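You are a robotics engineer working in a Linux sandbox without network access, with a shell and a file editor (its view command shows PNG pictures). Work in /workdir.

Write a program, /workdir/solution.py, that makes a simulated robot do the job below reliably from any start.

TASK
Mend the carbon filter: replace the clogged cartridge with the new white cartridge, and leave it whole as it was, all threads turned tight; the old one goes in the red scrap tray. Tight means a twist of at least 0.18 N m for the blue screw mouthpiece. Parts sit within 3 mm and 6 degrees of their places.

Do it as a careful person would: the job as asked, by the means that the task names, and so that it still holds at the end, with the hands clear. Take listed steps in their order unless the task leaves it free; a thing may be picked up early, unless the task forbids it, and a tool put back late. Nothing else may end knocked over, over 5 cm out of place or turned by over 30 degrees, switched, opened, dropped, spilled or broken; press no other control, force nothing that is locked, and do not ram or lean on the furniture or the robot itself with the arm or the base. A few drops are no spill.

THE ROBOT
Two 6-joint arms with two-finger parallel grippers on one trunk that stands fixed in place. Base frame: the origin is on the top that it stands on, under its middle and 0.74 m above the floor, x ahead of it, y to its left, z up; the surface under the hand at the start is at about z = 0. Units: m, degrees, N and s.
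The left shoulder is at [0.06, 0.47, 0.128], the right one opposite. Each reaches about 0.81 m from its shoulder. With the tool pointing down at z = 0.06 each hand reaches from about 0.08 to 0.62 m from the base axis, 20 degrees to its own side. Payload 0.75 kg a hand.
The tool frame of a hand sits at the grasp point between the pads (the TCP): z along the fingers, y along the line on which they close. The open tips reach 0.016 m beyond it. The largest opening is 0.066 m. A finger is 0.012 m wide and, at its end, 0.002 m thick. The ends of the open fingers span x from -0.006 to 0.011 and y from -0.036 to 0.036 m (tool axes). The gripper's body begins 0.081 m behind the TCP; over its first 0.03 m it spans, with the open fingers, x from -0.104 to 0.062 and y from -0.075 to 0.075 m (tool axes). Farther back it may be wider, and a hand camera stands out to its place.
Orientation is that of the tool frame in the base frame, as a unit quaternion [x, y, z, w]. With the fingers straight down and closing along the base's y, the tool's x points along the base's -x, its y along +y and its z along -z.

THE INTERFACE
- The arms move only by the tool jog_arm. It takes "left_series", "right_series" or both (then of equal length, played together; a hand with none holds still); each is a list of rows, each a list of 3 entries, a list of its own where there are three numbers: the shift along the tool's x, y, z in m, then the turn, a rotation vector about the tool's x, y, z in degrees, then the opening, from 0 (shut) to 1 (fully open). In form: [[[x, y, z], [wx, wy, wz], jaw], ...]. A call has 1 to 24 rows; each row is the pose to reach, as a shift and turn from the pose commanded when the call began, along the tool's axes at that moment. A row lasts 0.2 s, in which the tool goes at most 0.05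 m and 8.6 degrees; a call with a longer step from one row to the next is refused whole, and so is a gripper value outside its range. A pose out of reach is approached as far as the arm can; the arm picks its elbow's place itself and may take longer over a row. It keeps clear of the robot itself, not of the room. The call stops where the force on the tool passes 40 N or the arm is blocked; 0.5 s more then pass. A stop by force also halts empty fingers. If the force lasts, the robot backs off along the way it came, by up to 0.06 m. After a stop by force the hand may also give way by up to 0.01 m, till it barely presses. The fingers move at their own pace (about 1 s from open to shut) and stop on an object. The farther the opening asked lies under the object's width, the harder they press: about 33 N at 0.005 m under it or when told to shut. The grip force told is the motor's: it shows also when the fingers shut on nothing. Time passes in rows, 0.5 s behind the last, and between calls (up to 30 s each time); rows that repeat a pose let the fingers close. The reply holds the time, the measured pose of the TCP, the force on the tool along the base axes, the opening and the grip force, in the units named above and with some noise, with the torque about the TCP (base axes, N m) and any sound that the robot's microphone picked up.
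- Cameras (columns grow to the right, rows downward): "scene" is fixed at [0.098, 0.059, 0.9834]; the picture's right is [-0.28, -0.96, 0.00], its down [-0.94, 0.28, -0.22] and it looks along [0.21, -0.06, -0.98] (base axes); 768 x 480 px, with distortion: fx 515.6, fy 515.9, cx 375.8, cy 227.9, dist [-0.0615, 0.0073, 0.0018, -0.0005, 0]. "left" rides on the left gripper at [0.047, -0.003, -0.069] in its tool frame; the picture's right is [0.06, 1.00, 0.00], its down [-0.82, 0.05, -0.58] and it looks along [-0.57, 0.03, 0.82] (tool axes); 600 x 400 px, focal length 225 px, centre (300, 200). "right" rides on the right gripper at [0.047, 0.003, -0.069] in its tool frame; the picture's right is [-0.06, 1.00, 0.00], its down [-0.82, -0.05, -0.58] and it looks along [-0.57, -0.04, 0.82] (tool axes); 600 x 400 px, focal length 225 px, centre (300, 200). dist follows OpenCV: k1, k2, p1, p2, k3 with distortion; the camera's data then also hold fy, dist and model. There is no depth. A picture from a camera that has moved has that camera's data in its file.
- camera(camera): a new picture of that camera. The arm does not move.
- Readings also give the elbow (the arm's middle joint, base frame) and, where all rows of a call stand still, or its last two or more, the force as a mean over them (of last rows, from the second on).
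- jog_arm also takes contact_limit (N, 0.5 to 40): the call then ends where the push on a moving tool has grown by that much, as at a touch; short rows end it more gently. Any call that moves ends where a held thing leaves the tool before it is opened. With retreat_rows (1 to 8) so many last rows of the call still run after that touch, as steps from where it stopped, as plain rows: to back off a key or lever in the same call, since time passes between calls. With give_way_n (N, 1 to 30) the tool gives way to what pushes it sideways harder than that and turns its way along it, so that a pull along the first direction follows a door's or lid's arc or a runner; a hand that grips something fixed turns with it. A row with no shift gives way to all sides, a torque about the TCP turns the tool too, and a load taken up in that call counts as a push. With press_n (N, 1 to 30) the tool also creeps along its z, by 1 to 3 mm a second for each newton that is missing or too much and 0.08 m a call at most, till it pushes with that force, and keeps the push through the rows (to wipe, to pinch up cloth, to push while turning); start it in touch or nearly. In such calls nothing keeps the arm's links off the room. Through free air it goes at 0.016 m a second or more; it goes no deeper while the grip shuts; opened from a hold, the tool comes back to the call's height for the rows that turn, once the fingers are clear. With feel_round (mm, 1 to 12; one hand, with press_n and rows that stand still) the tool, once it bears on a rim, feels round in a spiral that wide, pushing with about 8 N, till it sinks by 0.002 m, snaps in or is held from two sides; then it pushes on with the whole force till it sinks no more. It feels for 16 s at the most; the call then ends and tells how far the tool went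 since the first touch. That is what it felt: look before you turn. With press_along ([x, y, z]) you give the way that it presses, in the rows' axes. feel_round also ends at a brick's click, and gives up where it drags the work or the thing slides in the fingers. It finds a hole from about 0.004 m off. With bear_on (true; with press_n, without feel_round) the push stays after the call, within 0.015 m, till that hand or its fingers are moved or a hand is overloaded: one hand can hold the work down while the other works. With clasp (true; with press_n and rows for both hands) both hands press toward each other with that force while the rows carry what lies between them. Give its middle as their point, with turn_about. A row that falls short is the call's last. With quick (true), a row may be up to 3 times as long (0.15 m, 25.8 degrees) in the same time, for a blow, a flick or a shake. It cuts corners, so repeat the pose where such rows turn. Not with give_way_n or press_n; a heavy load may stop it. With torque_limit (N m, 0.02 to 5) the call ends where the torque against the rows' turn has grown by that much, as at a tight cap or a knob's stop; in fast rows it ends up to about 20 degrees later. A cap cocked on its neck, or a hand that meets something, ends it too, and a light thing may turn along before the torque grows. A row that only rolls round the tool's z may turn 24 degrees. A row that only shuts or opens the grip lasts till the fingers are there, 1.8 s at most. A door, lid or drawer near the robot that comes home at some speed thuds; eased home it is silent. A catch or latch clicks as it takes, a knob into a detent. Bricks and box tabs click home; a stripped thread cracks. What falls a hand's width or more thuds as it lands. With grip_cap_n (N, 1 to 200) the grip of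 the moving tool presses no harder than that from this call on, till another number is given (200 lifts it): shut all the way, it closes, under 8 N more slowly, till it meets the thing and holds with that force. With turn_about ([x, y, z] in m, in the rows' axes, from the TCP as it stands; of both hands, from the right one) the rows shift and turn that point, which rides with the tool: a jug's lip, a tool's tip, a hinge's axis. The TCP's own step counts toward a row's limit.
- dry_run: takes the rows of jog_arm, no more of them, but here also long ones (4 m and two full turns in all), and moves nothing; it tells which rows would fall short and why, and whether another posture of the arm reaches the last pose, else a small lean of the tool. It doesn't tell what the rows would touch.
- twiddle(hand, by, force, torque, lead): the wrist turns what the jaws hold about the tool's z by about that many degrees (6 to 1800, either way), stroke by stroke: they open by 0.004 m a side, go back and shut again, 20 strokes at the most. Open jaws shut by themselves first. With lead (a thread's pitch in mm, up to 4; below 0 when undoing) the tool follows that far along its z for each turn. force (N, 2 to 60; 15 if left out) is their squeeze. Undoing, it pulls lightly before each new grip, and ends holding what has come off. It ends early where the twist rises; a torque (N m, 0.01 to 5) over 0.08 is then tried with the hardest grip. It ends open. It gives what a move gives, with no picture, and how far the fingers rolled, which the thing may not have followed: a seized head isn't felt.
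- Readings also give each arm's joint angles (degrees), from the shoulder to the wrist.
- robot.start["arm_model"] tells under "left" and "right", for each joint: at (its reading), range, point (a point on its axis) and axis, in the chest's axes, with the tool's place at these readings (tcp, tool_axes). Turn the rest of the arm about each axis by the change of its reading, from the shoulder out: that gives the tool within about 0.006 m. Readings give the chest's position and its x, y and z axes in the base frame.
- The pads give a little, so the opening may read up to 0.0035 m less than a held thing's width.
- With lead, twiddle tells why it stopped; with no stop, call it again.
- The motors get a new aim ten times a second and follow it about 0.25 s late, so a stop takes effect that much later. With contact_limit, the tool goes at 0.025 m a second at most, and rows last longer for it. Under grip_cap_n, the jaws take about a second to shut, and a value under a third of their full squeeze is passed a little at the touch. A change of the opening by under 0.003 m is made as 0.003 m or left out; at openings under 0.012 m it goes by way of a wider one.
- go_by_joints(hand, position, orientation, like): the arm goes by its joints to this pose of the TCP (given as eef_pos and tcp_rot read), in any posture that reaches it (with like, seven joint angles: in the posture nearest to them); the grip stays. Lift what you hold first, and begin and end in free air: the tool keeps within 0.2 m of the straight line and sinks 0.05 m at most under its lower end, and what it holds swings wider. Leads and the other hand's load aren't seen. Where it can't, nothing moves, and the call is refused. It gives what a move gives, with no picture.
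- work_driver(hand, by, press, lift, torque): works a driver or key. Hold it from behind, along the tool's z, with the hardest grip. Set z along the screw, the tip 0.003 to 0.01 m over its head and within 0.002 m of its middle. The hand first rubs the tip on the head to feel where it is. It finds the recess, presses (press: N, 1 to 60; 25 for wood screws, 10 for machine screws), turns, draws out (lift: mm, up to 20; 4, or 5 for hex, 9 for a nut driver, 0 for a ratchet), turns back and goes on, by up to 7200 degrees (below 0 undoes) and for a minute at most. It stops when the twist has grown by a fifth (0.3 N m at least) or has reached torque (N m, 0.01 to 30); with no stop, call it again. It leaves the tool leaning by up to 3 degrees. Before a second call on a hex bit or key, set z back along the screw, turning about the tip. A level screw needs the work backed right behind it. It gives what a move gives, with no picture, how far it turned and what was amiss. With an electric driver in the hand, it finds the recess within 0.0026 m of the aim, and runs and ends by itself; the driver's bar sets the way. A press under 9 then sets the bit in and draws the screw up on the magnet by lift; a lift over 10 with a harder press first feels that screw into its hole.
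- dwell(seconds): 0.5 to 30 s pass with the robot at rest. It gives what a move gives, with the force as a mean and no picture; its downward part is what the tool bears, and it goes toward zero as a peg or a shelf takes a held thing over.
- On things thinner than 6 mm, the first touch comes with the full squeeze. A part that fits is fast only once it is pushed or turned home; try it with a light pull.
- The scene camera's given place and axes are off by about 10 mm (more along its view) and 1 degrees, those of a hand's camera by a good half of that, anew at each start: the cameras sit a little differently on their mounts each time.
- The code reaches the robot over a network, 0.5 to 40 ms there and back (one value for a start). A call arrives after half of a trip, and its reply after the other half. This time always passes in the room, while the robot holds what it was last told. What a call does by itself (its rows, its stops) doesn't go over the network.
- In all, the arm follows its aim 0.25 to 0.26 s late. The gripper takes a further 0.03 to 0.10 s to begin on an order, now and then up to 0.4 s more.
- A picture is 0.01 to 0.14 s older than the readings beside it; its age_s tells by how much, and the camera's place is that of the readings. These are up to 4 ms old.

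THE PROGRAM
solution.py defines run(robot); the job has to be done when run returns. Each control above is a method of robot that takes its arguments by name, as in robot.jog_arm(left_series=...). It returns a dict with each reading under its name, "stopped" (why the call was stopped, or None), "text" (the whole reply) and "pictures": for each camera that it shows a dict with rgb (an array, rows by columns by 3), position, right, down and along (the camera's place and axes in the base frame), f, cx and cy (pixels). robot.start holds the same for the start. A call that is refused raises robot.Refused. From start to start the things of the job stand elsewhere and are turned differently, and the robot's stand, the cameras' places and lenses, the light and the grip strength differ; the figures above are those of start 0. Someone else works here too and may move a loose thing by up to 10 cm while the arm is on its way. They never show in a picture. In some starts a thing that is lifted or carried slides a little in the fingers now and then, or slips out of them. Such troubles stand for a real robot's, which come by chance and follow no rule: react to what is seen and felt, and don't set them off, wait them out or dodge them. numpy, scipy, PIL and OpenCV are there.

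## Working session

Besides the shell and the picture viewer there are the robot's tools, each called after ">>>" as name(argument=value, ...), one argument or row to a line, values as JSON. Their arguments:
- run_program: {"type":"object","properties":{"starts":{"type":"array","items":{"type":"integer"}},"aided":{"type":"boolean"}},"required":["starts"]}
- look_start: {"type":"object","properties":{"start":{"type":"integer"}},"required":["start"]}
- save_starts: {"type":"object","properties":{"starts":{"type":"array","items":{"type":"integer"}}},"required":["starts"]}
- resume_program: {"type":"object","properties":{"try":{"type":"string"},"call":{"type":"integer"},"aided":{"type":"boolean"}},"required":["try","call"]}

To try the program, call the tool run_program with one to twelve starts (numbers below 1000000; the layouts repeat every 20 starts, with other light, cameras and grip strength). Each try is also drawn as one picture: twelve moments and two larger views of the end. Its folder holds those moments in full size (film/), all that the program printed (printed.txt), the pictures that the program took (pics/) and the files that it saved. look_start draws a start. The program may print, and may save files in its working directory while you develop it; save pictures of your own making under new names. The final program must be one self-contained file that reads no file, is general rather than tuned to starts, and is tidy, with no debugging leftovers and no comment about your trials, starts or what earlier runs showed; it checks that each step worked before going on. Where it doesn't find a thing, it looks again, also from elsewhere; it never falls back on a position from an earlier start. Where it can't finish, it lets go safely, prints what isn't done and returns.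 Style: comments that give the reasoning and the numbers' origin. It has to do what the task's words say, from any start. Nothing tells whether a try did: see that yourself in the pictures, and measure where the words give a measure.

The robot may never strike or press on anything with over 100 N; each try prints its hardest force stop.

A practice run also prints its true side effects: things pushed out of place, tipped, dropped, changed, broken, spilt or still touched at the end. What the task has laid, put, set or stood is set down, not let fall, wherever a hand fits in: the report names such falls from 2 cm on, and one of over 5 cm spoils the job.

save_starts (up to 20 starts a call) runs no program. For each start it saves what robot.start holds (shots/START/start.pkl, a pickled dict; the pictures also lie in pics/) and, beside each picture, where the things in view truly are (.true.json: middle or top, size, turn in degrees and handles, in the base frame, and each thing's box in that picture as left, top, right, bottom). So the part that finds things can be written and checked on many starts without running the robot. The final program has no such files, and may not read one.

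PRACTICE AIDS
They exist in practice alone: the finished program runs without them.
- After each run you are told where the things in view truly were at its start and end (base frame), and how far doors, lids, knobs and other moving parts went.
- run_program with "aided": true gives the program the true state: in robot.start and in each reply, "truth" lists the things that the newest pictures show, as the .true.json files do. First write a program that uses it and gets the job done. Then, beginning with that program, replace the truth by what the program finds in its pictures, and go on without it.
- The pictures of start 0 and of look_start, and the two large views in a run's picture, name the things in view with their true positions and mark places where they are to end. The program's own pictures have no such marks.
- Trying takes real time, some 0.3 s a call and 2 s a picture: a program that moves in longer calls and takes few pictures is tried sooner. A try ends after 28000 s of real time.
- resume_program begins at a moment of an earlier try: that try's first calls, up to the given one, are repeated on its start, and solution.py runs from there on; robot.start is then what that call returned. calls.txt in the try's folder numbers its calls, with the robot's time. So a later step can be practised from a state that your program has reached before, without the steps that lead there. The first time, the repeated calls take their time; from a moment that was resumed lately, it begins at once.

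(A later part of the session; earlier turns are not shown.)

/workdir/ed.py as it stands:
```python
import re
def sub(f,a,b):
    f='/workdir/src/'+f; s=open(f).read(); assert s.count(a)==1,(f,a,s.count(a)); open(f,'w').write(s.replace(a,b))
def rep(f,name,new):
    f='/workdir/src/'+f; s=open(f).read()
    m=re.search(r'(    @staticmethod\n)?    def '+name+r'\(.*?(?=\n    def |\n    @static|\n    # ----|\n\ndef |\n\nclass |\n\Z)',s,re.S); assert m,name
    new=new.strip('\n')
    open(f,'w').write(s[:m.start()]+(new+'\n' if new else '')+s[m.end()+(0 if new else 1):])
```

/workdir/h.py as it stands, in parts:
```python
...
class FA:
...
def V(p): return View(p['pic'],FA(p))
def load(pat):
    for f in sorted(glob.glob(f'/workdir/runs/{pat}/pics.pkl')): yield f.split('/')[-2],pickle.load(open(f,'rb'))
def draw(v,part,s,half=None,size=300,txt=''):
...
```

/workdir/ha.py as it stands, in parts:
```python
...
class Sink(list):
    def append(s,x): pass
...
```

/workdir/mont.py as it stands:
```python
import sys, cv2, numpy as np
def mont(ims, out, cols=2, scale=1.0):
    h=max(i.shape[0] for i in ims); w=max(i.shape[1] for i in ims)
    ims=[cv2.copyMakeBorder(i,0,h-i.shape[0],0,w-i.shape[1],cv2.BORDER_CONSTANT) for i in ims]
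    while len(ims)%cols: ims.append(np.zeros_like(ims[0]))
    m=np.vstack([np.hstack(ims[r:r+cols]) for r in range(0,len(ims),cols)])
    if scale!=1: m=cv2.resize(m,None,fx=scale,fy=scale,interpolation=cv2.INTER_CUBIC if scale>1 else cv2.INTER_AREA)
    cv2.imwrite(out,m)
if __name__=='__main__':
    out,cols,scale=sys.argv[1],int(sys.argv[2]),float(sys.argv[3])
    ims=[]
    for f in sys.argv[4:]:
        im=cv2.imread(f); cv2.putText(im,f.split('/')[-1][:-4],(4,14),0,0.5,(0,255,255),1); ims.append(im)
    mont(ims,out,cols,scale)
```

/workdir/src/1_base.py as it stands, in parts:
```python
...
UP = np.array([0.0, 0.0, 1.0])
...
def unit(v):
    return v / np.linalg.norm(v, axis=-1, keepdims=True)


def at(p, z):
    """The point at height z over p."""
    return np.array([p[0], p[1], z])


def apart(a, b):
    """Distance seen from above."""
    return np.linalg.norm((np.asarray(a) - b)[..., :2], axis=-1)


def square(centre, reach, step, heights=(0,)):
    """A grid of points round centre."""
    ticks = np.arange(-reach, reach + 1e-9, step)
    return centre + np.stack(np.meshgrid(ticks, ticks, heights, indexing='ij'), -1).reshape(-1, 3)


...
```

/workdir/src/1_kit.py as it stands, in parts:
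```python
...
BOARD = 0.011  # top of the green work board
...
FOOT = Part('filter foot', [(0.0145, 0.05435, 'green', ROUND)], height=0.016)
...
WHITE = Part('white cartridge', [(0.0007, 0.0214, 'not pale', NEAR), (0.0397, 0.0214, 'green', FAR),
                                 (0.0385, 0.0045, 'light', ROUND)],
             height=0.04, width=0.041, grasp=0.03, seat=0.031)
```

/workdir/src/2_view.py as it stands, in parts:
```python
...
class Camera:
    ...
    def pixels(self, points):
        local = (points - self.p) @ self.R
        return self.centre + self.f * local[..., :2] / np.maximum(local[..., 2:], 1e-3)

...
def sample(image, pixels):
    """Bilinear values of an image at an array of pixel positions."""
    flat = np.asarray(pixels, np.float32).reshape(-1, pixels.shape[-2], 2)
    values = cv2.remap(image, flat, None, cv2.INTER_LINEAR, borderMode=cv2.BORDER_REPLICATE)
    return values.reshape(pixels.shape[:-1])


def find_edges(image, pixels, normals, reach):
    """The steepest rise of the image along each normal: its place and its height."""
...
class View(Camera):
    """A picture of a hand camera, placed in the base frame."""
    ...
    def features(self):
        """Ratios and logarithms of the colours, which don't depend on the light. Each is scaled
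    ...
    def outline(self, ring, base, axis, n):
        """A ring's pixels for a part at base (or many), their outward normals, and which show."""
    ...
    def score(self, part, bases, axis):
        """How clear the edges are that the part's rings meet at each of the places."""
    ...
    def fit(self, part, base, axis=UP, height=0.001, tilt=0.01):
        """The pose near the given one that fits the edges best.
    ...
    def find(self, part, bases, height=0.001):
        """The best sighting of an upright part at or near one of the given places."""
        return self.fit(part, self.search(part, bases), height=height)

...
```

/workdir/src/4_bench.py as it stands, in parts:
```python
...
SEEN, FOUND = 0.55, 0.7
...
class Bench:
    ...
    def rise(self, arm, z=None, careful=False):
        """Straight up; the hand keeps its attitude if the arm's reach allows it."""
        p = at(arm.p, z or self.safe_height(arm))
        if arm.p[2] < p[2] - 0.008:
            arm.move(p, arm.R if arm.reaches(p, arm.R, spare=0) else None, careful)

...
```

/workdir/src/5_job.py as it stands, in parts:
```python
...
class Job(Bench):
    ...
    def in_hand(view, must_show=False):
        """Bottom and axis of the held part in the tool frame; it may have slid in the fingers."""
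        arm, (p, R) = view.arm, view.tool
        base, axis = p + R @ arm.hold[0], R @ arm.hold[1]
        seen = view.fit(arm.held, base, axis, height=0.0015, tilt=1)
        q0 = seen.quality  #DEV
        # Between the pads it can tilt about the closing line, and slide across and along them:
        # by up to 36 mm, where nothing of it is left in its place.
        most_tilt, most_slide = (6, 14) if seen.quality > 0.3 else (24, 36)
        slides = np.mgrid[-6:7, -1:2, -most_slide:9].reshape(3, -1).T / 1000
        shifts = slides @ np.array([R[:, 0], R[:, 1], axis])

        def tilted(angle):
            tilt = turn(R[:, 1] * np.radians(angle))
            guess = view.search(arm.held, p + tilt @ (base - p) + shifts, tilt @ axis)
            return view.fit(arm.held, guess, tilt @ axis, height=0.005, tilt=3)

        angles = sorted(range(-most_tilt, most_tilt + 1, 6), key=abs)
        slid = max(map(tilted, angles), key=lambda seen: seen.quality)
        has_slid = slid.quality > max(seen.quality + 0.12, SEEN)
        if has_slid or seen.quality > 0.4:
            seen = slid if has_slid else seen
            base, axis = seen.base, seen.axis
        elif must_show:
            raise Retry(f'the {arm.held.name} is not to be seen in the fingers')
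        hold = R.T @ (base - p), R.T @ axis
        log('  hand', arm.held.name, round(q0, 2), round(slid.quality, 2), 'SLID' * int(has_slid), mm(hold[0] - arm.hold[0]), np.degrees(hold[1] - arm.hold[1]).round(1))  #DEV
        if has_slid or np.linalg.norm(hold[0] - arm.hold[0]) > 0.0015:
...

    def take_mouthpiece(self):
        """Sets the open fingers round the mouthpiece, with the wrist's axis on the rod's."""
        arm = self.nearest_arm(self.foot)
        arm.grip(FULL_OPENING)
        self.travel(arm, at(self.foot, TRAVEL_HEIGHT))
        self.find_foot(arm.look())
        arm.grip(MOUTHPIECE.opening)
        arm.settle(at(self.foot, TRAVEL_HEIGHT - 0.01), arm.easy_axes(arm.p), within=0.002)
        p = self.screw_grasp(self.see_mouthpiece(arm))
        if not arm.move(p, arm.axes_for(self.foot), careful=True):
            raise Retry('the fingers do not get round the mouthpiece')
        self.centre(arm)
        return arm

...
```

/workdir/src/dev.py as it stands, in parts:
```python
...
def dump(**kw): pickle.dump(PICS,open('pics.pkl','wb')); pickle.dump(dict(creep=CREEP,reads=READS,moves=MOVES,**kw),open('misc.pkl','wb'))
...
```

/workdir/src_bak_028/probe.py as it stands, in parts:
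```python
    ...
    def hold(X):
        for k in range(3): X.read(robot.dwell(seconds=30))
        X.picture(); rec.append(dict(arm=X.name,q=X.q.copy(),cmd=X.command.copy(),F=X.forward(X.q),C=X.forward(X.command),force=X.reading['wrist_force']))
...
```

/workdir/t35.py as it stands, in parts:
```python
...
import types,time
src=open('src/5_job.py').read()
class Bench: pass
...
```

```bash
cd /workdir && cat > t41.py <<'E'
from h import *
ims=[]
for d,P in load('039_start215'):
    for p in P:
        if abs(p['time']-1656.5)<0.1 or abs(p['time']-140.9)<0.1 or (p['tag'].startswith('take_mouth') and len(ims)<1):
            v=V(p); s=v.find(FOOT,square(np.array([0.3058,-0.0478,0.011]),0.008,0.001)); ims.append(draw(v,FOOT,s,half=0.075,size=450,txt=p['tag']))
for d,P in load('039_start247'):
    for p in P:
        if abs(p['time']-1240.1)<0.1:
            v=V(p); s=v.find(FOOT,square(np.array([0.2543,0.002,0.011]),0.008,0.001)); ims.append(draw(v,FOOT,s,half=0.075,size=450,txt=p['tag']))
            s=v.find(FOOT,square(np.array([0.2543+.034,0.002+.0735,0.011]),0.008,0.001)); ims.append(draw(v,FOOT,s,half=0.075,size=450,txt=p['tag']))
            ims.append(cv2.resize(v.rgb[...,::-1],(450,300)))
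mont(ims,'v/m.png',3)
E
python3 t41.py
```

```text
(no output)
```

View /workdir/v/m.png

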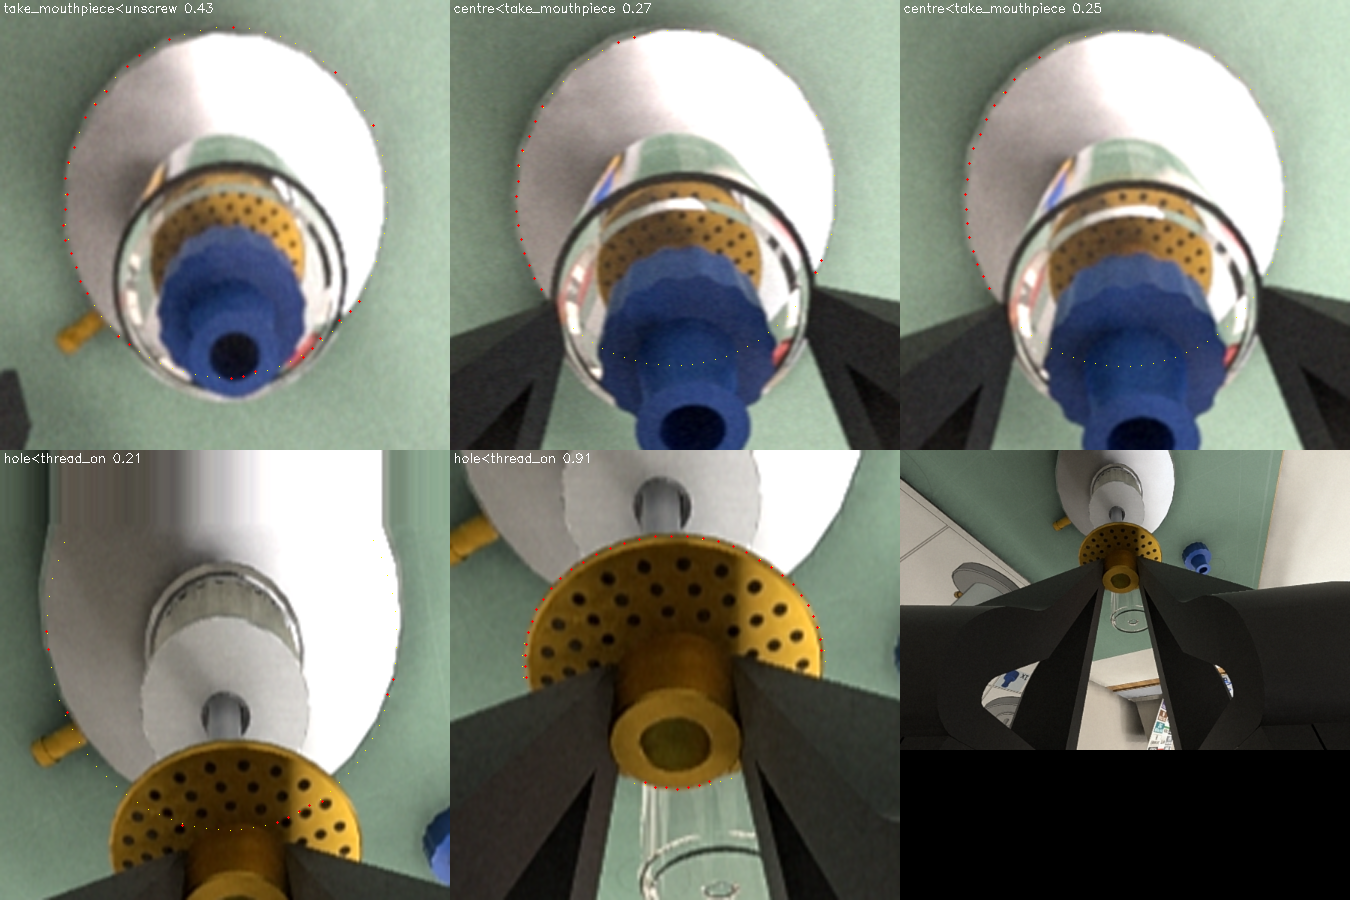

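```bash
cd /workdir && grep -n "BRING\|foot \[" runs/039_start247/log.txt | grep -v true | cut -c1-200 | tail -14; grep -n "^cal\|^mount" runs/039_start247/log.txt;  cat > t42.py <<'E'
from h import *
for d,P in load('039_start215'):
    for p in P:
        if abs(p['time']-140.9)<0.1:
            v=V(p); base=np.array([0.3066,-0.048,0.011]); pix,nrm,sh=v.outline(FOOT.rings[0],base,UP,8)
            for k in range(8):
                L=pix[k]+np.arange(-5,6)[:,None]*nrm[k]
                print(k,pix[k].round(),'green',sample(v.features()['green'],L))
                for c in range(3): print('     ',sample(v.rgb[...,c].astype(np.float32),L).round())
for d,P in load('039_start247'):
    for p in P:
        if abs(p['time']-1240.1)<0.1:
            v=V(p); b=np.array([0.2543,0.002,0.011]); print('lean',np.degrees(np.arccos(-p['tR'][2,2])))
            G=square(b,0.016,0.002); print((v.score(FOOT,G,UP).reshape(17,17)*100).round().astype(int))
E
python3 t42.py
```

```text
119:  foot [0.4 0.2 0. ] 0.64 46
123:  foot [0.  0.2 0. ] 0.68 38
131:BRING brass screen aside right [0.2566 0.0018 0.071 ] [ 0.1564 -0.0787  0.011 ] t 597.2 lean 14.0 roll [np.float64(0.0), np.float64(60.0)]
132:  foot [-0.1  0.8  0. ] 0.8 39
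141:BRING clogged cartridge in the scrap tray left [0.2565 0.0026 0.031 ] [0.2172 0.235  0.015 ] t 665.2 lean 0.0 roll [np.float64(-0.0), np.float64(0.0)]
142:  foot [-0.2 -1.4  0. ] 0.89 64
153:BRING white cartridge on the rod right [ 0.22   -0.2844  0.011 ] [0.2564 0.0012 0.031 ] t 763.6 lean 8.0 roll [np.float64(0.0), np.float64(0.0)]
160:  foot [-0.4  0.5  0. ] 0.57 37
163:  foot [0.2 0.7 0. ] 0.52 33
166:  foot [-0.4 -0.4  0. ] 0.55 36
169:  foot [0.3 0.1 0. ] 0.55 35
173:  foot [-0.   0.2  0. ] 0.58 35
179:BRING brass screen on the rod right [ 0.155  -0.0807  0.011 ] [0.2561 0.0024 0.071 ] t 1181.0 lean 14.0 roll [np.float64(60.0), np.float64(0.0)]
186:  foot [34.1 73.5  0. ] 0.91 40
1:mount 0.9722222222222222 1.0 [-0.  -0.1  0.1]
2:mount 1.0 0.9722222222222222 [-0. -0.  0.]
22:cal right 9 [-0.76 -0.28 -0.14  2.46  1.07 -0.74] -1.3 [0.2512 0.0035 0.011 ] 0.2865804808125865
41:cal left 9 [-0.38 -0.44  0.03  1.4  -0.52  0.13] -1.4 [0.2564 0.0013 0.011 ] 0.26480120367533017
0 [249. 153.] green [-2.37 -2.4  -2.11 -1.58 -0.99 -0.52 -0.2  -0.04  0.01  0.02  0.04]
      [146. 137. 109.  70.  44.  36.  34.  32.  32.  30.  30.]
      [104.  96.  75.  48.  32.  30.  32.  32.  32.  31.  31.]
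      [95. 88. 69. 42. 28. 29. 31. 31. 32. 31. 31.]
1 [293. 179.] green [2.   2.   2.09 2.17 2.07 1.96 1.89 1.81 1.81 1.86 1.98]
      [ 7. 10. 11.  9. 11. 14. 16. 18. 17. 19. 17.]
      [19. 22. 23. 24. 24. 27. 29. 29. 30. 31. 32.]
      [44. 47. 49. 49. 51. 54. 55. 57. 58. 61. 60.]
2 [342. 170.] green [1.13 1.11 1.04 0.96 0.89 0.82 0.79 0.86 0.88 0.87 1.01]
      [33. 33. 29. 31. 34. 34. 34. 32. 35. 36. 33.]
      [43. 42. 37. 39. 41. 41. 40. 40. 43. 43. 43.]
      [71. 70. 66. 67. 69. 69. 70. 69. 71. 73. 71.]
3 [378. 129.] green [-0.01  0.01  0.02  0.05  0.14  0.3   0.45  0.57  0.65  0.67  0.68]
      [239. 244. 245. 242. 215. 149. 122. 125. 129. 131. 131.]
      [239. 245. 245. 243. 218. 157. 133. 140. 146. 146. 146.]
      [241. 248. 247. 245. 218. 153. 124. 127. 130. 130. 130.]
4 [378.  65.] green [0.01 0.   0.   0.02 0.08 0.19 0.33 0.46 0.54 0.58 0.59]
      [241. 241. 236. 208. 165. 139. 135. 132. 130. 127. 127.]
      [240. 241. 235. 208. 166. 144. 144. 145. 143. 142. 140.]
      [243. 244. 239. 209. 162. 137. 134. 132. 128. 126. 127.]
5 [327.  19.] green [ 0.01 -0.01 -0.03 -0.03  0.01  0.1   0.25  0.43  0.53  0.57  0.59]
      [238. 226. 188. 135. 113. 110. 106. 101. 103. 102. 104.]
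      [238. 226. 187. 134. 113. 111. 111. 111. 114. 113. 115.]
      [241. 227. 185. 130. 106. 103. 101.  97.  99.  98. 101.]
6 [258.  36.] green [-0.52 -0.46 -0.3  -0.15 -0.04  0.08  0.27  0.43  0.56  0.6   0.59]
      [131. 127. 108.  96.  92.  85.  67.  57.  58.  62.  64.]
      [120. 118. 103.  94.  91.  86.  71.  63.  65.  70.  70.]
      [118. 114.  98.  87.  83.  77.  62.  54.  56.  61.  61.]
7 [230.  98.] green [-0.42 -0.37 -0.29 -0.14  0.08  0.3   0.45  0.51  0.55  0.61  0.71]
      [116. 116. 115. 105.  92.  84.  78.  74.  73.  76.  78.]
      [109. 110. 110. 103.  94.  89.  85.  81.  81.  85.  88.]
      [102. 103. 104.  96.  86.  79.  74.  71.  70.  72.  75.]
lean 13.281618340243568
[[ 7  6  0  4  2  4  9 -1 -3 -3  3  8  7  0  1 -1 -2]
 [ 7  4 -1 -1  0  2  0 -1  1  4  5  7  5  0 -2  1  2]
 [ 2  6  0 -4 -3  0  2  0 -3 -1  2  3  0 -5 -5 -1  4]
 [ 2  1 -2  0 -1  2  7  3 -3 -2  3  1 -3 -1 -4 -2  3]
 [ 1 -2  2  2  1  5  8  3 -1 -1  3  3  1 -2 -2  0  2]
 [ 1  0 10 12  3  9 12  9  0  4  7  2  3 -1 -2  1  4]
 [ 2  5 14  8  3 12 16 11 -1  5  8  2  0 -1  1  2  5]
 [ 0  2 11  6  3  7 12 11  4  4  7  4  2  3  1  3  7]
 [ 3  4  5  1  2  3 11 13  7  4  5  9  3  3 -1  4  8]
 [ 3  2  0  3  4  6 10 13 17 15 12  8  5  3  3  3  6]
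 [ 3  0 -2  5  9 11  6  5 11 15 13 15 11  3 -1  0  7]
 [ 2  2  6  8  8 10  7  4  3  9 15 21 16  5  4  2  1]
 [ 1  5 11  9  5  6  6  2 -1  5 13 19 12  5  9 10  9]
 [-1  2  2  0  1  2  3 -1 -3  2  8 17 13  2  6 13 11]
 [ 0  3  4 -2 -2  1  4 -2 -4  0  5 10 10  1  2 10  9]
 [ 2  2  4 -1 -2 -1  3 -1 -3  1  3  4  6  2  3  6  4]
 [-1  2  6  2  1  3  8  2  0  2  2  1  3  3  8  4  4]]
```

```bash
cd /workdir && for s in 217 218 251; do echo == $s; awk '/BRING white cartridge on the rod/{f=1} /BRING brass screen on the rod/{f=0} f' runs/039_start$s/log.txt | grep -v settle | cut -c1-175 | sed 's/np.float64//g' | head -34; done
```

```text
== 217
BRING white cartridge on the rod right [ 0.3141 -0.2871  0.011 ] [ 0.3035 -0.0003  0.031 ] t 769.1 lean 0.0 roll [(-0.0), (0.0)]
  place white cartridge [ 0.3  0.2 -0.1] 0.99
  place white cartridge [ 0.1  0.2 -0.2] 1.0
  held white cartridge 0.0413 0.85 [ 0.3  0.3 -0.2] [-0.1  0.3 30.2]
  hand white cartridge 0.86 0.86  [ 0.3 -0.   0.1] [-0.8  0.  -0. ]
  foot [-0.3  0.9  0. ] 0.59 41
  hand white cartridge 0.62 0.67  [-0.6 -0.2  0.6] [0.1 0.4 0. ]
  foot [-0.  -0.2  0. ] 0.58 42
  hand white cartridge 0.69 0.67  [-2.3 -0.1  1.7] [1.4 0.2 0. ]
  foot [0.3 0.6 0. ] 0.53 37
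  hand white cartridge 0.67 0.67  [-0.1 -0.1 -0. ] [0.3 0.1 0. ]
  foot [-0.  -0.9  0. ] 0.5 35
  hand white cartridge 0.67 0.67  [-0.1 -0.  -0. ] [0.3 0.  0. ]
   true aim [0.304, 0.001, 0.142] 122.0 0 foot [0.317, 0.004] -90.0
  sink 12.4 20.0 9.1
  foot [-0.2  0.6  0. ] 0.56 38
  hand white cartridge 0.66 0.66  [-0.1 -0.1 -0. ] [0.4 0.1 0. ]
  entered white cartridge [ 0.7 -0.9 -2.5]
  foot [-0.1 -0.3  0. ] 0.56 40
  hand white cartridge 0.66 0.66  [-0.1 -0.1  0. ] [0.3 0.  0. ]
  foot [ 0.3 -0.3  0. ] 0.57 40
  hand white cartridge 0.66 0.66  [-0.1 -0.1  0. ] [0.3 0.1 0. ]
  foot [0.  0.2 0. ] 0.5 34
  hand white cartridge 0.66 0.66  [-0.1 -0.1 -0.1] [0.4 0.1 0. ]
  foot [-0.1  0.   0. ] 0.49 34
  hand white cartridge 0.66 0.66  [-0.1 -0.1 -0. ] [0.4 0.1 0. ]
   true aim [0.304, 0.0, 0.142] 122.0 1 foot [0.317, 0.004] -90.0
  sink 10.9 18.0 7.4
  foot [0.1 0.3 0. ] 0.53 36
  hand white cartridge 0.66 0.66  [-0.2 -0.1 -0. ] [0.6 0.1 0. ]
  entered white cartridge [-1.4 -0.3 -2.2]
  foot [-0.1  0.1  0. ] 0.6 43
  hand white cartridge 0.67 0.67  [-0.2 -0.1  0. ] [0.4 0.1 0. ]
  foot [0.3 0.4 0. ] 0.54 37
== 218
BRING white cartridge on the rod right [ 0.2399 -0.1806  0.011 ] [ 0.304  -0.0001  0.031 ] t 806.0 lean 0.0 roll [(0.0), (-0.0)]
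  place white cartridge [-0.2  0.6 -0.4] 1.0
  place white cartridge [ 0.   0.2 -0.4] 0.99
  held white cartridge 0.04 0.85 [ 0.  -0.1 -0.5] [ 0.  -0.1 29.9]
  hand white cartridge 0.85 0.85  [ 0.3 -0.1 -0.1] [-0.4  0.2  0. ]
  foot [-0.6  1.   0. ] 0.4 29
  hand white cartridge 0.6 0.7  [-0.6 -0.1  0.6] [ 0.2  0.1 -0. ]
  foot [-0.   0.9  0. ] 0.46 33
  hand white cartridge 0.63 0.69  [-1.5 -0.2  1. ] [0.9 0.2 0. ]
  foot [ 0.1 -0.7  0. ] 0.5 36
  hand white cartridge 0.69 0.7  [-1.  -0.1  0.5] [0.8 0.1 0. ]
  foot [-0.  -0.2  0. ] 0.51 36
  hand white cartridge 0.69 0.69  [-1.1 -0.1  0.5] [0.9 0.1 0. ]
   true aim [0.305, 0.001, 0.141] 108.0 0 foot [0.317, 0.003] -89.0
  sink 10.7 16.0 6.6
  foot [-0.1  0.6  0. ] 0.44 31
  hand white cartridge 0.67 0.68  [-1.1 -0.1  0.6] [0.8 0.1 0. ]
  entered white cartridge [ 0.4 -1.3 -2. ]
  foot [0.2 0.1 0. ] 0.43 31
  hand white cartridge 0.68 0.69  [-1.  -0.1  0.5] [0.8 0.1 0. ]
  foot [-0.4 -0.3  0. ] 0.47 34
  hand white cartridge 0.69 0.69  [-1.1 -0.1  0.6] [ 0.8 -0.   0. ]
  foot [0.2 0.1 0. ] 0.57 41
  hand white cartridge 0.68 0.71  [-1.1  0.   0.6] [ 0.8 -0.1  0. ]
   true aim [0.304, 0.0, 0.142] 108.0 1 foot [0.317, 0.003] -89.0
  sink 10.5 16.0 6.5
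  foot [0.3 0.1 0. ] 0.47 33
  hand white cartridge 0.7 0.71  [-1.1 -0.1  0.6] [0.8 0.1 0. ]
  entered white cartridge [-0.1 -1.5 -1.9]
  foot [0.1 0.  0. ] 0.4 29
  hand white cartridge 0.7 0.7  [-1.2 -0.1  0.6] [ 0.9 -0.   0. ]
  foot [-0.2 -0.1  0. ] 0.38 27
  hand white cartridge 0.71 0.71  [-1.2 -0.   0.6] [ 0.9 -0.   0. ]
  foot [-0.3 -0.   0. ] 0.47 34
== 251
BRING white cartridge on the rod right [ 0.4077 -0.1888  0.011 ] [0.3503 0.0044 0.031 ] t 945.8 lean 4.0 roll [(0.0), (0.0)]
  place white cartridge [ 0.9 -0.2 -0.6] 0.97
  place white cartridge [ 0.1 -0.  -0.5] 0.99
  held white cartridge 0.04 0.85 [-0.4  0.5 -0.7] [-0.8  0.4 30.6]
  hand white cartridge 0.86 0.86  [ 0.5 -0.  -0.3] [-0.7 -0.1  0. ]
  foot [0.2 1.2 0. ] 0.54 39
  hand white cartridge 0.62 0.63  [-2.4 -0.   1.8] [ 1.1  0.1 -0.1]
  foot [-0.  0.  0.] 0.49 35
  hand white cartridge 0.63 0.63  [-0.7 -0.1  0.4] [ 0.7  0.  -0. ]
  foot [-0.1 -0.5  0. ] 0.43 31
  hand white cartridge 0.66 0.66  [-0.6 -0.   0.3] [ 0.6 -0.  -0. ]
   true aim [0.354, 0.001, 0.14] 102.0 2 foot [0.367, 0.005] -84.0
  sink 7.2 14.0 4.0
  foot [-0.   0.5  0. ] 0.49 35
  hand white cartridge 0.63 0.63  [-0.7 -0.1  0.4] [ 0.7  0.1 -0. ]
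  entered white cartridge [ 0.3  0.4 -2.9]
  foot [ 0.4 -0.2  0. ] 0.5 36
  hand white cartridge 0.62 0.62  [-0.7  0.1  0.3] [ 0.6 -0.2 -0. ]
  foot [-0.4  0.5  0. ] 0.5 36
  hand white cartridge 0.63 0.63  [-0.6  0.   0.3] [ 0.7 -0.1 -0. ]
  foot [ 0.1 -0.6  0. ] 0.5 36
  hand white cartridge 0.65 0.65  [-0.6 -0.   0.4] [ 0.6 -0.  -0. ]
  foot [0.  0.1 0. ] 0.5 36
  hand white cartridge 0.64 0.64  [-0.5 -0.2  0.3] [ 0.5  0.3 -0. ]
   true aim [0.353, 0.0, 0.142] 102.0 2 foot [0.367, 0.005] -84.0
  sink 6.7 14.0 3.6
  foot [-0.1  0.2  0. ] 0.5 36
  hand white cartridge 0.63 0.63  [-0.6  0.1  0.3] [ 0.6 -0.1 -0. ]
  entered white cartridge [-1.  -1.2 -0.2]
  foot [ 0.2 -0.2  0. ] 0.44 32
  hand white cartridge 0.6 0.6  [-0.7  0.1  0.5] [ 0.4 -0.1 -0. ]
  foot [-0.   0.4  0. ] 0.49 35
  hand white cartridge 0.62 0.63  [-0.4 -0.1  0.2] [ 0.4  0.2 -0. ]
  foot [ 0.  -0.4  0. ] 0.53 38
```

```bash
cd /workdir && cat t37.py t38.py; ls -la runs/03[4-9]*/pics.pkl | awk '{s+=$5} END {print NR, s/1e9}'
```

```text
from h import *
d,P=next(load('036_start155'))
ims=[]
for i,p in enumerate(P):
    if p['tag']=='hole<thread_on' and p['held']=='glass dome':
        v=V(p); f=np.array([0.305,-0.047,0.011]); s=v.find(FOOT,square(f,0.008,0.001)); print(i,s.base*1000,s.quality,len(s.edges[0]),p['tcp'])
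        if len(ims)<3: ims.append(draw(v,FOOT,s,half=0.09,size=400,txt=str(i)))
d,P=next(load('036_start154'))
for i,p in enumerate(P):
    if p['held']=='white cartridge':
        v=V(p); t=p['truth'].get('white cartridge'); s=v.fit(WHITE,at(p['tcp'],p['tcp'][2]-0.030),height=0.0015,tilt=1); print(i,p['tag'],p['tR'].T@(s.base-p['tcp'])*1000,np.degrees(p['tR'].T@s.axis)[:2],s.quality,[len(e) for e in s.edges],t and t['tilt'])
        if len(ims)<6: ims.append(draw(v,WHITE,s,half=0.04,size=400,txt=str(i)))
mont(ims,'v/m.png',3)
from h import *
R={}
orig=View.edges
def make(th):
    def e(self,ring,base,axis,reach):
        pts,n=orig(self,ring,base,axis,reach)
        return (pts if len(pts)>=th*n else pts[:0]),n
    return e
fr=[]
for pat in ('034*','035*','036*'):
  for d,P in load(pat):
    hold=None
    for i,p in enumerate(P):
        if p['held']!='white cartridge': continue
        v=V(p); t=p['truth'].get('white cartridge'); View.edges=orig
        if p['tag'] in('thread_on<bring','lift<bring'):
            s=v.fit(WHITE,at(p['tcp'],p['tcp'][2]-0.030),height=0.0015,tilt=1)
            hold=(p['tR'].T@(s.base-p['tcp']),p['tR'].T@s.axis) if s.quality>0.7 else None; z0=t['centre'][2]-p['tcp'][2]; k=0
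            if hold: fr.append(('board',round(len(orig(v,WHITE.rings[0],s.base,s.axis,2)[0])/orig(v,WHITE.rings[0],s.base,s.axis,2)[1],2)))
        elif p['tag'].startswith('hole') and hold and abs(t['centre'][2]-p['tcp'][2]-z0)<0.0022 and k<2:
            k+=1; b,a=p['tcp']+p['tR']@hold[0],p['tR']@hold[1]
            e=orig(v,WHITE.rings[0],b,a,4); fr.append(('foot',round(len(e[0])/e[1],2)))
            for th in (0,0.35,0.5,0.7):
                View.edges=make(th); s=v.fit(WHITE,b,a,height=0.0015,tilt=1); R.setdefault(th,[]).append((apart(s.base,b)*1000,s.quality))
for th,r in R.items(): r=np.array(r); print(th,len(r),np.percentile(r[:,0],[50,75,90,100]),np.percentile(r[:,1],[0,10,50]))
for k in('board','foot'): print(k,sorted(x[1].item() for x in fr if x[0]==k))
53 5.1442
```

```bash
cd /workdir && cat > t43.py <<'E'
from h import *
ims=[]
for s0 in (217,218,251,214):
  for d,P in load(f'039_start{s0}'):
    W=[p for p in P if p['held']=='white cartridge']
    p=W[1]; v=V(p); s=v.fit(WHITE,at(p['tcp'],p['tcp'][2]-0.030),height=0.0015,tilt=1); hold=(p['tR'].T@(s.base-p['tcp']),p['tR'].T@s.axis)
    ims.append(draw(v,WHITE,s,half=0.04,size=400,txt=p['tag']))
    for p in W[2:4]:
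        v=V(p); s=v.fit(WHITE,p['tcp']+p['tR']@hold[0],p['tR']@hold[1],height=0.0015,tilt=1); ims.append(draw(v,WHITE,s,half=0.04,size=400,txt=p['tag']))
mont(ims,'v/m.png',3)
E
python3 t43.py
```

```text
(no output)
```

View /workdir/v/m.png

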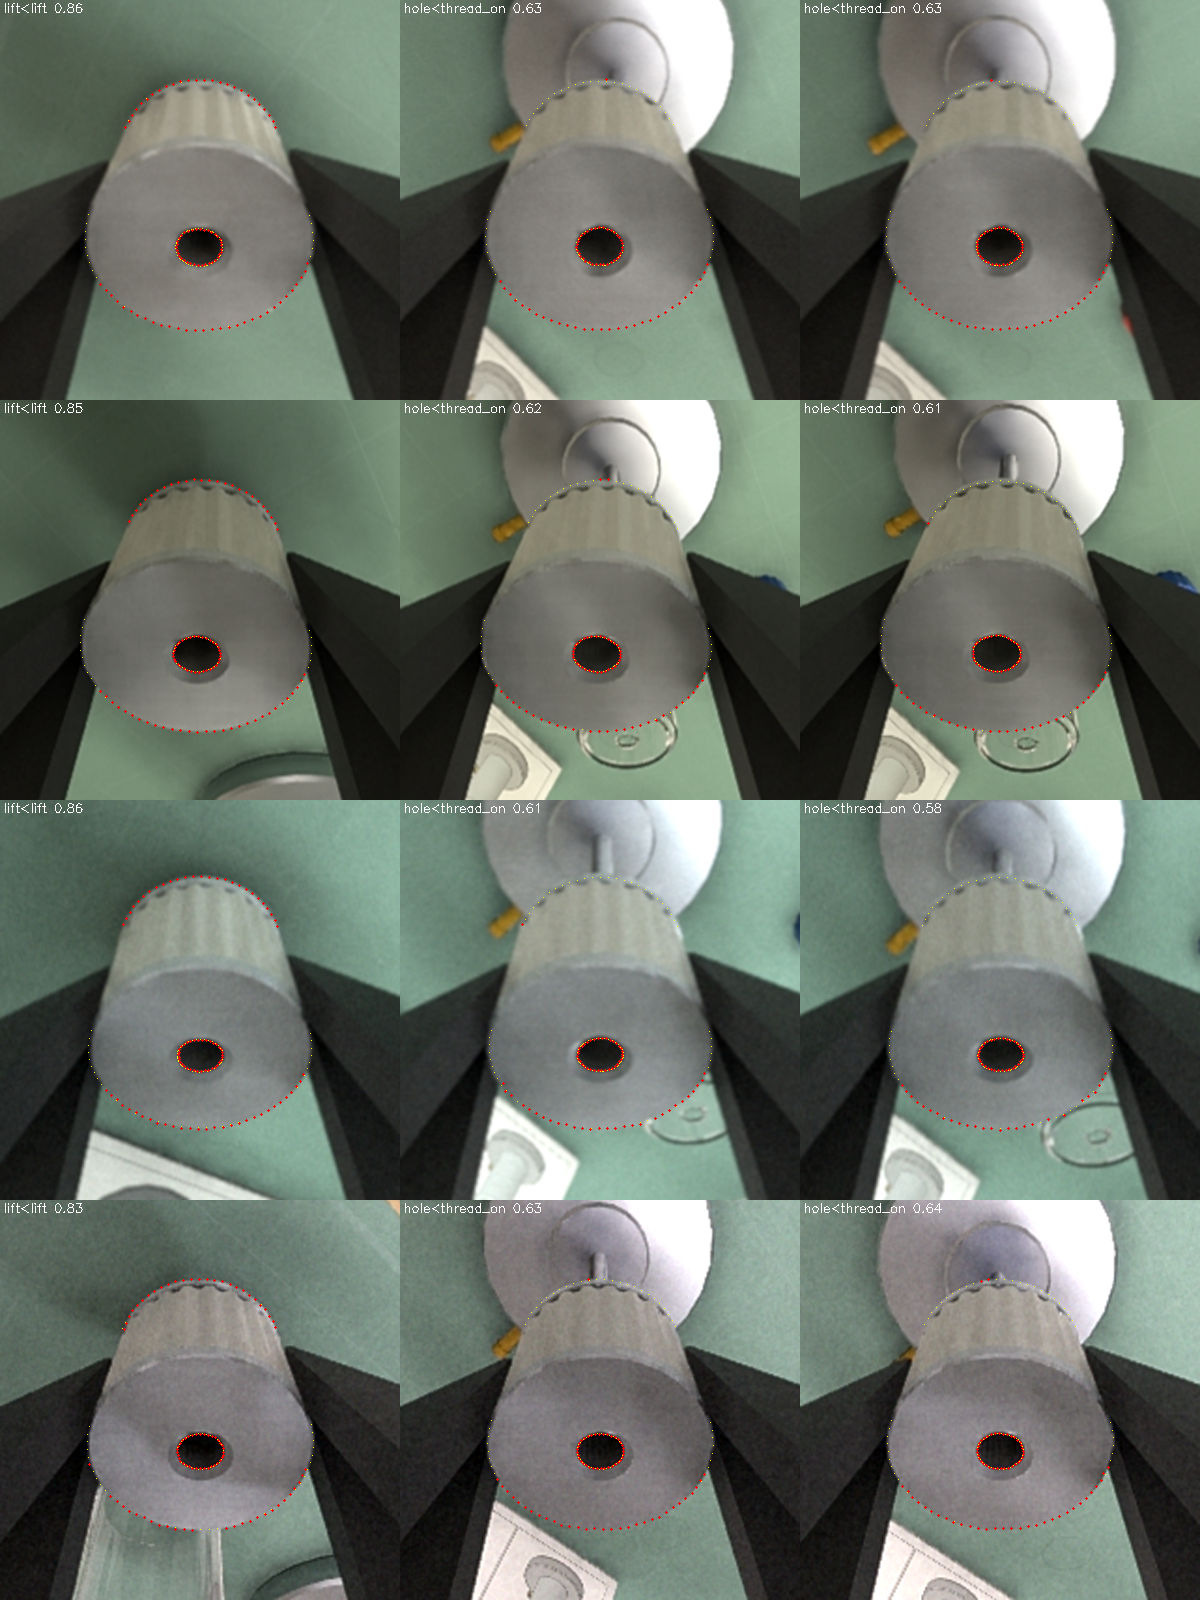

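```bash
cd /workdir && cat > mk.py <<'E'
# cache of compact picture records
from h import *
import os
out=[]
for d,P in ((d,P) for pat in ('034*','035*','036*','038*','039*') for d,P in load(pat)):
    keep=[]
    for i,p in enumerate(P):
        t=p['tag']
        if p['held'] or t.startswith(('check_place','centre','take_mouth','recover','see_dome')):
            q={k:p[k] for k in('tag','arm','tcp','tR','q','mount','width','held','time')}
            q['truth']={k:{a:v[a] for a in('centre','tilt','yaw')} for k,v in p['truth'].items()}
            q['all']={k:{a:v[a] for a in('centre','tilt','yaw')} for k,v in p['all'].items() if 'foot' in k}
            q['png']=cv2.imencode('.png',p['pic']['rgb'])[1]; q['i']=i
            keep.append(q)
    pickle.dump(keep,open(f'cache/{d}.pkl','wb'))
E
mkdir -p cache; time python3 mk.py; du -sh cache; cat >> h.py <<'E'
def cached(pat='*'):
    for f in sorted(glob.glob(f'/workdir/cache/{pat}.pkl')): yield f.split('/')[-1][:-4],pickle.load(open(f,'rb'))
def C(p): return View({'rgb':cv2.imdecode(p['png'],1)},FA(p))
E
cat > t44.py <<'E'
from h import *
zs=np.arange(-0.003,0.0451,0.001)
rows=[]
for d,P in cached('03[69]*'):
    W=[p for p in P if p['held']=='white cartridge' and p['tag'].startswith('lift')]
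    if not W: continue
    p=W[0]; v=C(p); s=v.fit(WHITE,at(p['tcp'],p['tcp'][2]-0.030),height=0.0015,tilt=1)
    if s.quality<0.75: continue
    n=unit(at(v.p-s.base,0)); t=np.cross(UP,n); a=np.radians(np.arange(-40,41,2))
    pts=s.base+zs[:,None,None]*s.axis+0.0212*(np.cos(a)[:,None]*n+np.sin(a)[:,None]*t)
    y=sample(v.features()['yellow'],v.pixels(pts)).mean(1); l=sample(v.features()['light'],v.pixels(pts)).mean(1)
    y=y-y[20]; l=l-l[20]
    print(d[4:],(y[:11]*100).round().astype(int),(y[-13:]*100).round().astype(int),'|',(l[:11]*100).round().astype(int),(l[-13:]*100).round().astype(int))
print(zs[:11]*1000,zs[-13:]*1000)
E
python3 t44.py
```

```text
4.0K	cache
[-3. -2. -1.  0.  1.  2.  3.  4.  5.  6.  7.] [33. 34. 35. 36. 37. 38. 39. 40. 41. 42. 43. 44. 45.]Traceback (most recent call last):
  File "/workdir/mk.py", line 11, in <module>
    q['truth']={k:{a:v[a] for a in('centre','tilt','yaw')} for k,v in p['truth'].items()}
                     ~^^^
KeyError: 'centre'

real	0m0.434s
user	0m0.509s
sys	0m0.077s
```

```bash
cd /workdir && sed -i "s/{a:v\[a\] for a/{a:v.get(a) for a/g" mk.py && time python3 mk.py; du -sh cache; python3 t44.py | cut -c1-230
```

```text
1.2G	cache
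start104 [-18 -18 -17 -17 -16 -15 -13 -12 -10  -8  -7] [ -1  -3  -6  -9 -11 -12 -12 -11 -10 -10  -9  -9  -9] | [-106  -91  -72  -52  -36  -25  -20  -20  -22  -27  -28] [ -1  -3  -6 -10 -10  -9  -9 -18 -38 -52 -55 -56 -55]
start107 [-26 -24 -21 -18 -15 -13 -10  -8  -6  -4  -2] [  0  -1  -5  -9 -12 -13 -13 -13 -14 -15 -15 -15 -15] | [-120 -110  -91  -64  -42  -34  -37  -44  -49  -44  -30] [  2   2  -1  -8 -11 -13 -17 -19 -19 -18 -18 -18 -18]
start140 [-20 -19 -18 -17 -16 -14 -12 -10  -7  -5  -4] [  1  -1  -4  -8 -11 -12 -12 -12 -12 -13 -13 -14 -14] | [-130 -116  -90  -59  -36  -34  -45  -59  -69  -74  -65] [  3   4   2  -4  -5  -8 -22 -28 -27 -27 -28 -28 -28]
start141 [-24 -23 -21 -19 -16 -14 -13 -11  -9  -7  -6] [  0  -1  -4  -9 -13 -13 -12 -12 -12 -13 -13 -13 -13] | [-127 -116  -96  -65  -39  -30  -35  -45  -53  -58  -55] [  2   1  -2  -9 -11 -11 -13 -17 -30 -33 -33 -33 -33]
start143 [-18 -17 -17 -16 -15 -14 -11  -8  -5  -2  -1] [  1   1   1  -4 -11 -13 -11  -9  -9  -8  -8  -8  -8] | [-147 -150 -140  -88  -32  -20  -27  -38  -56  -57  -25] [  2   1   3  -3  -3  -2  -6 -15 -31 -27 -26 -26 -24]
start151 [-13 -13 -14 -15 -15 -15 -13 -10  -7  -5  -3] [  0   0  -3  -8 -11 -12 -10  -7  -6  -6  -6  -6  -7] | [-164 -159 -134  -84  -34  -17  -18  -26  -36  -41  -28] [ -5  -4  -6 -13 -17 -16 -23 -35 -55 -57 -56 -55 -53]
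start152 [-19 -19 -18 -17 -17 -16 -15 -14 -12 -10  -8] [  0  -1  -3  -6 -10 -12 -14 -14 -13 -11 -10 -10 -10] | [-141 -130 -112  -88  -63  -42  -28  -22  -21  -22  -22] [  -8   -9  -11  -15  -20  -23  -29  -44  -75 -105 -117 -120 -
start154 [-24 -23 -21 -18 -16 -13 -11  -9  -7  -4  -2] [  0  -1  -4  -8 -11 -12 -11 -12 -13 -13 -13 -13 -13] | [-129 -120 -100  -72  -47  -35  -36  -43  -49  -45  -32] [  2   2   0  -5  -7 -10 -17 -26 -37 -38 -38 -37 -36]
start157 [-23 -22 -21 -19 -16 -14 -12  -9  -7  -5  -3] [  1   0  -3  -7 -10 -11 -10 -10 -10 -10 -10  -9  -9] | [-141 -135 -116  -90  -60  -42  -34  -35  -40  -44  -38] [  0  -1  -3  -9 -14 -14 -13 -24 -52 -64 -63 -64 -64]
start212 [-24 -23 -21 -19 -17 -15 -14 -12 -10  -8  -6] [  0  -1  -4  -9 -12 -14 -14 -16 -18 -19 -20 -20 -20] | [-118 -110  -94  -68  -44  -31  -34  -46  -56  -60  -53] [  5   5   3   0  -2  -6 -14  -7   9  12  13  14  14]
start213 [-24 -22 -20 -17 -15 -12 -10  -9  -7  -6  -5] [ -4  -5  -7 -10 -13 -14 -15 -16 -16 -16 -16 -16 -16] | [-131 -115  -92  -68  -44  -24  -12   -6   -5   -8  -11] [-1 -2 -3 -6 -5  3 17 25 26 24 23 23 23]
start214 [-22 -21 -20 -19 -17 -15 -13 -10  -8  -5  -3] [  1   0  -3  -8 -11 -12 -12 -12 -13 -13 -13 -13 -13] | [-119 -112  -94  -66  -40  -31  -38  -51  -55  -48  -30] [ -1  -1  -2  -8 -10 -11 -15 -24 -33 -33 -31 -31 -30]
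start215 [-21 -20 -19 -18 -16 -14 -12 -10  -8  -6  -4] [ -1  -4  -8 -11 -12 -13 -13 -13 -12 -12 -12 -12 -11] | [-122 -109  -89  -69  -53  -43  -42  -46  -51  -53  -47] [  6   4   0  -3  -5  -9 -14 -19 -24 -25 -25 -26 -27]
start216 [-24 -23 -21 -17 -14 -12 -11  -9  -7  -5  -2] [  0   0  -1  -6 -12 -13 -14 -16 -19 -21 -21 -21 -21] | [-137 -135 -115  -66  -20   -9  -24  -47  -60  -61  -37] [ -4  -5  -4  -8 -11  -9 -20 -29  12  18  18  18  19]
start217 [-22 -21 -19 -18 -16 -15 -13 -11  -9  -7  -5] [ -1  -3  -6  -9 -11 -12 -11 -11 -11 -11 -11 -11 -11] | [-124 -113  -95  -74  -53  -39  -33  -34  -38  -40  -37] [ -3  -4  -8 -11 -11  -5  -6 -22 -43 -53 -54 -55 -55]
start218 [-24 -23 -22 -19 -17 -14 -12 -10  -8  -5  -3] [  0   0  -3  -8 -12 -13 -13 -13 -14 -15 -15 -15 -15] | [-145 -138 -117  -83  -53  -40  -43  -53  -60  -57  -41] [  3   3   2  -3  -6  -8 -24 -36 -36 -33 -32 -32 -32]
start219 [-22 -22 -21 -18 -14 -11 -10  -8  -6  -3   0] [  1   1   0  -4 -11 -13 -11  -8  -8  -8  -7  -8  -8] | [-133 -136 -134 -102  -45  -17  -15  -21  -32  -31  -15] [ -6  -8  -9 -14 -14 -15 -14 -10 -27 -25 -24 -24 -22]
start241 [-21 -20 -18 -17 -15 -13 -11  -9  -7  -5  -3] [  0  -1  -3  -8 -12 -12 -11 -11 -11 -12 -12 -12 -12] | [-132 -123 -101  -65  -37  -29  -38  -50  -59  -62  -47] [  0   1  -1  -6  -6  -6 -12 -19 -31 -33 -34 -34 -34]
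start245 [-23 -22 -21 -19 -17 -15 -13 -11  -7  -4  -2] [  1   2   0  -6 -11 -12 -12 -12 -12 -12 -12 -12 -12] | [-111 -112 -100  -62  -28  -19  -23  -34  -50  -43  -19] [  0   0   0  -1  -4  -4  -6 -14 -35 -34 -34 -34 -35]
start247 [-17 -16 -15 -14 -13 -12 -11 -10  -9  -8  -7] [ -5  -6  -8  -9  -9  -9  -9  -9 -10 -10 -10 -10 -10] | [-69 -62 -53 -45 -38 -33 -29 -27 -26 -26 -27] [  0  -1  -1   1   6  10  10   5  -3 -13 -20 -23 -25]
start251 [-15 -15 -15 -15 -15 -14 -13 -11  -8  -6  -3] [  0   0  -3  -8 -12 -13 -12 -10  -9  -9  -9  -9  -9] | [-174 -168 -145 -104  -61  -33  -25  -29  -36  -36  -27] [ -1  -2  -3 -10 -13 -12  -9 -23 -50 -56 -54 -54 -52]
[-3. -2. -1.  0.  1.  2.  3.  4.  5.  6.  7.] [33. 34. 35. 36. 37. 38. 39. 40. 41. 42. 43. 44. 45.]
real	0m36.319s
user	0m30.430s
sys	0m2.350s
```

```bash
cd /workdir && cat > t45.py <<'E'
from h import *
R={}
for d,P in cached('03[4569]*'):
    hold=None
    for p in P:
        if p['held']!='white cartridge': continue
        t=p['truth'].get('white cartridge')
        if p['tag'] in('thread_on<bring','lift<bring','lift<lift'):
            v=C(p); s=v.fit(WHITE,at(p['tcp'],p['tcp'][2]-0.030),height=0.0015,tilt=1)
            hold=(p['tR'].T@(s.base-p['tcp']),p['tR'].T@s.axis) if s.quality>0.7 else None; z0=t['centre'][2]-p['tcp'][2]; k=0
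        elif p['tag'].startswith('hole') and hold and abs(t['centre'][2]-p['tcp'][2]-z0)<0.0022 and k<3:
            v=C(p); k+=1; b,a=p['tcp']+p['tR']@hold[0],p['tR']@hold[1]
            for key in ((0.0015,1),(0.0015,0.01),(0.0005,0.01),(0.0015,0.2)):
                s=v.fit(WHITE,b,a,height=key[0],tilt=key[1]); R.setdefault(key,[]).append((apart(s.base,b)*1000,s.quality,(p['tR'].T@(s.base-b))[0]*1000))
for th,r in R.items(): r=np.array(r); print(th,len(r),np.percentile(r[:,0],[50,75,90,100]),np.percentile(r[:,1],[0,10,50,90,100]),r[:,2].mean())
E
python3 t45.py; cat runs/03[69]*/log.txt | grep "^  hand" | sed 's/ cartridge//; s/glass //; s/brass //' | awk '{q[$2]=q[$2]" "$3} END {for(k in q) print k,q[k]}' | python3 -c "
import sys,numpy as np
for l in sys.stdin:
    a=l.split(); x=np.array(a[1:],float); print(a[0],len(x),np.percentile(x,[0,5,25,50,75]))"
```

```text
(0.0015, 1) 124 [0.15 0.38 0.9  2.58] [0.47 0.56 0.63 0.7  0.8 ] -0.30647006400267973
(0.0015, 0.01) 124 [0.13 0.22 0.4  0.61] [0.48 0.56 0.63 0.7  0.79] -0.13444536382722888
(0.0005, 0.01) 124 [0.11 0.18 0.3  0.5 ] [0.48 0.57 0.63 0.71 0.79] -0.09057830534351714
(0.0015, 0.2) 124 [0.12 0.23 0.39 0.62] [0.49 0.57 0.63 0.7  0.79] -0.1368641613313136
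screen 239 [0.23  0.829 0.93  1.    1.   ]
white 239 [0.21  0.449 0.61  0.67  0.7  ]
clogged 78 [0.01   0.46   0.525  0.73   0.7875]
mouthpiece 237 [0.7  0.78 0.82 0.84 0.86]
dome 241 [0.1  0.87 0.91 0.93 0.94]
```

```bash
cd /workdir && python3 - <<'E'
from ed import sub
sub('5_job.py','''        seen = view.fit(arm.held, base, axis, height=0.0015, tilt=1)
''','''        seen = view.fit(arm.held, base, axis, height=0.0015, tilt=1)
        if seen.quality < 0.8:
            # A rim is lost, as the white one is over the steel foot; the rest doesn't fix a tilt.
            seen = view.fit(arm.held, base, axis)
''')
sub('5_job.py','seen.quality + 0.12, SEEN','seen.quality + 0.2, SEEN')
E
cat > t46.py <<'E'
from h import *
for d,P in cached('*'):
    out=[]
    for p in P:
        if p['tag'].startswith('take_mouth'):
            v=C(p); s=v.find(FOOT,square(at(p['tcp'],BOARD),0.01,0.001))
            pix,nrm,sh=v.outline(FOOT.rings[0],s.base,UP,72); f,rise=find_edges(v.features()['green'],pix,nrm,2)
            g=v.features()['green']; o=sample(g,pix+5*nrm); i=sample(g,pix-5*nrm)
            m=np.abs(np.arctan2(nrm[:,0],-nrm[:,1]))<np.radians(110)
            out.append(f"{p['arm'][0]} q{s.quality:.2f} board {np.median(o[m]):.2f} steel {np.median(i[m]):.2f} rise {np.percentile(rise[m],[10,50]).round(2)} p85 {np.percentile(g[:200],85):.2f}")
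    print(d,*out[:1])
E
python3 t46.py | sort -k7 -n | awk 'NR<=14 || NR%5==0'
```

```text
039_start247 l q0.71 board 0.55 steel -0.53 rise [0.33 0.41] p85 0.70
035_start110 l q0.67 board 0.86 steel -0.29 rise [0.35 0.42] p85 1.03
035_start111 l q0.62 board 0.80 steel -0.29 rise [0.31 0.39] p85 0.94
036_start110 l q0.72 board 0.86 steel -0.28 rise [0.36 0.44] p85 1.03
036_start154 r q0.69 board 0.79 steel -0.28 rise [0.34 0.42] p85 0.96
036_start157 r q0.72 board 0.77 steel -0.27 rise [0.34 0.4 ] p85 0.95
039_start214 r q0.72 board 0.78 steel -0.27 rise [0.32 0.45] p85 0.97
034_start112 l q0.72 board 0.74 steel -0.26 rise [0.32 0.41] p85 0.92
035_start105 l q0.71 board 0.79 steel -0.26 rise [0.32 0.42] p85 0.97
034_start117 r q0.69 board 0.72 steel -0.23 rise [0.32 0.37] p85 0.90
039_start241 l q0.69 board 0.79 steel -0.23 rise [0.34 0.42] p85 0.96
035_start102 l q0.72 board 0.85 steel -0.20 rise [0.37 0.44] p85 1.03
034_start113 l q0.72 board 0.76 steel -0.18 rise [0.34 0.41] p85 0.89
035_start106 r q0.64 board 0.71 steel -0.18 rise [0.31 0.37] p85 0.90
039_start213 l q0.71 board 0.78 steel -0.18 rise [0.33 0.42] p85 0.96
034_start115 r q0.72 board 0.85 steel -0.11 rise [0.32 0.39] p85 1.04
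039_start245 l q0.72 board 0.95 steel -0.07 rise [0.34 0.41] p85 1.10
034_start119 l q0.61 board 0.91 steel -0.02 rise [0.27 0.38] p85 1.10
038_start231 l q0.62 board 1.01 steel -0.01 rise [0.32 0.38] p85 1.19
035_start104 r q0.67 board 1.12 steel 0.01 rise [0.32 0.46] p85 1.35
035_start130 l q0.60 board 0.99 steel 0.05 rise [0.3  0.35] p85 1.19
039_start216 l q0.74 board 1.13 steel 0.16 rise [0.31 0.38] p85 1.34
```

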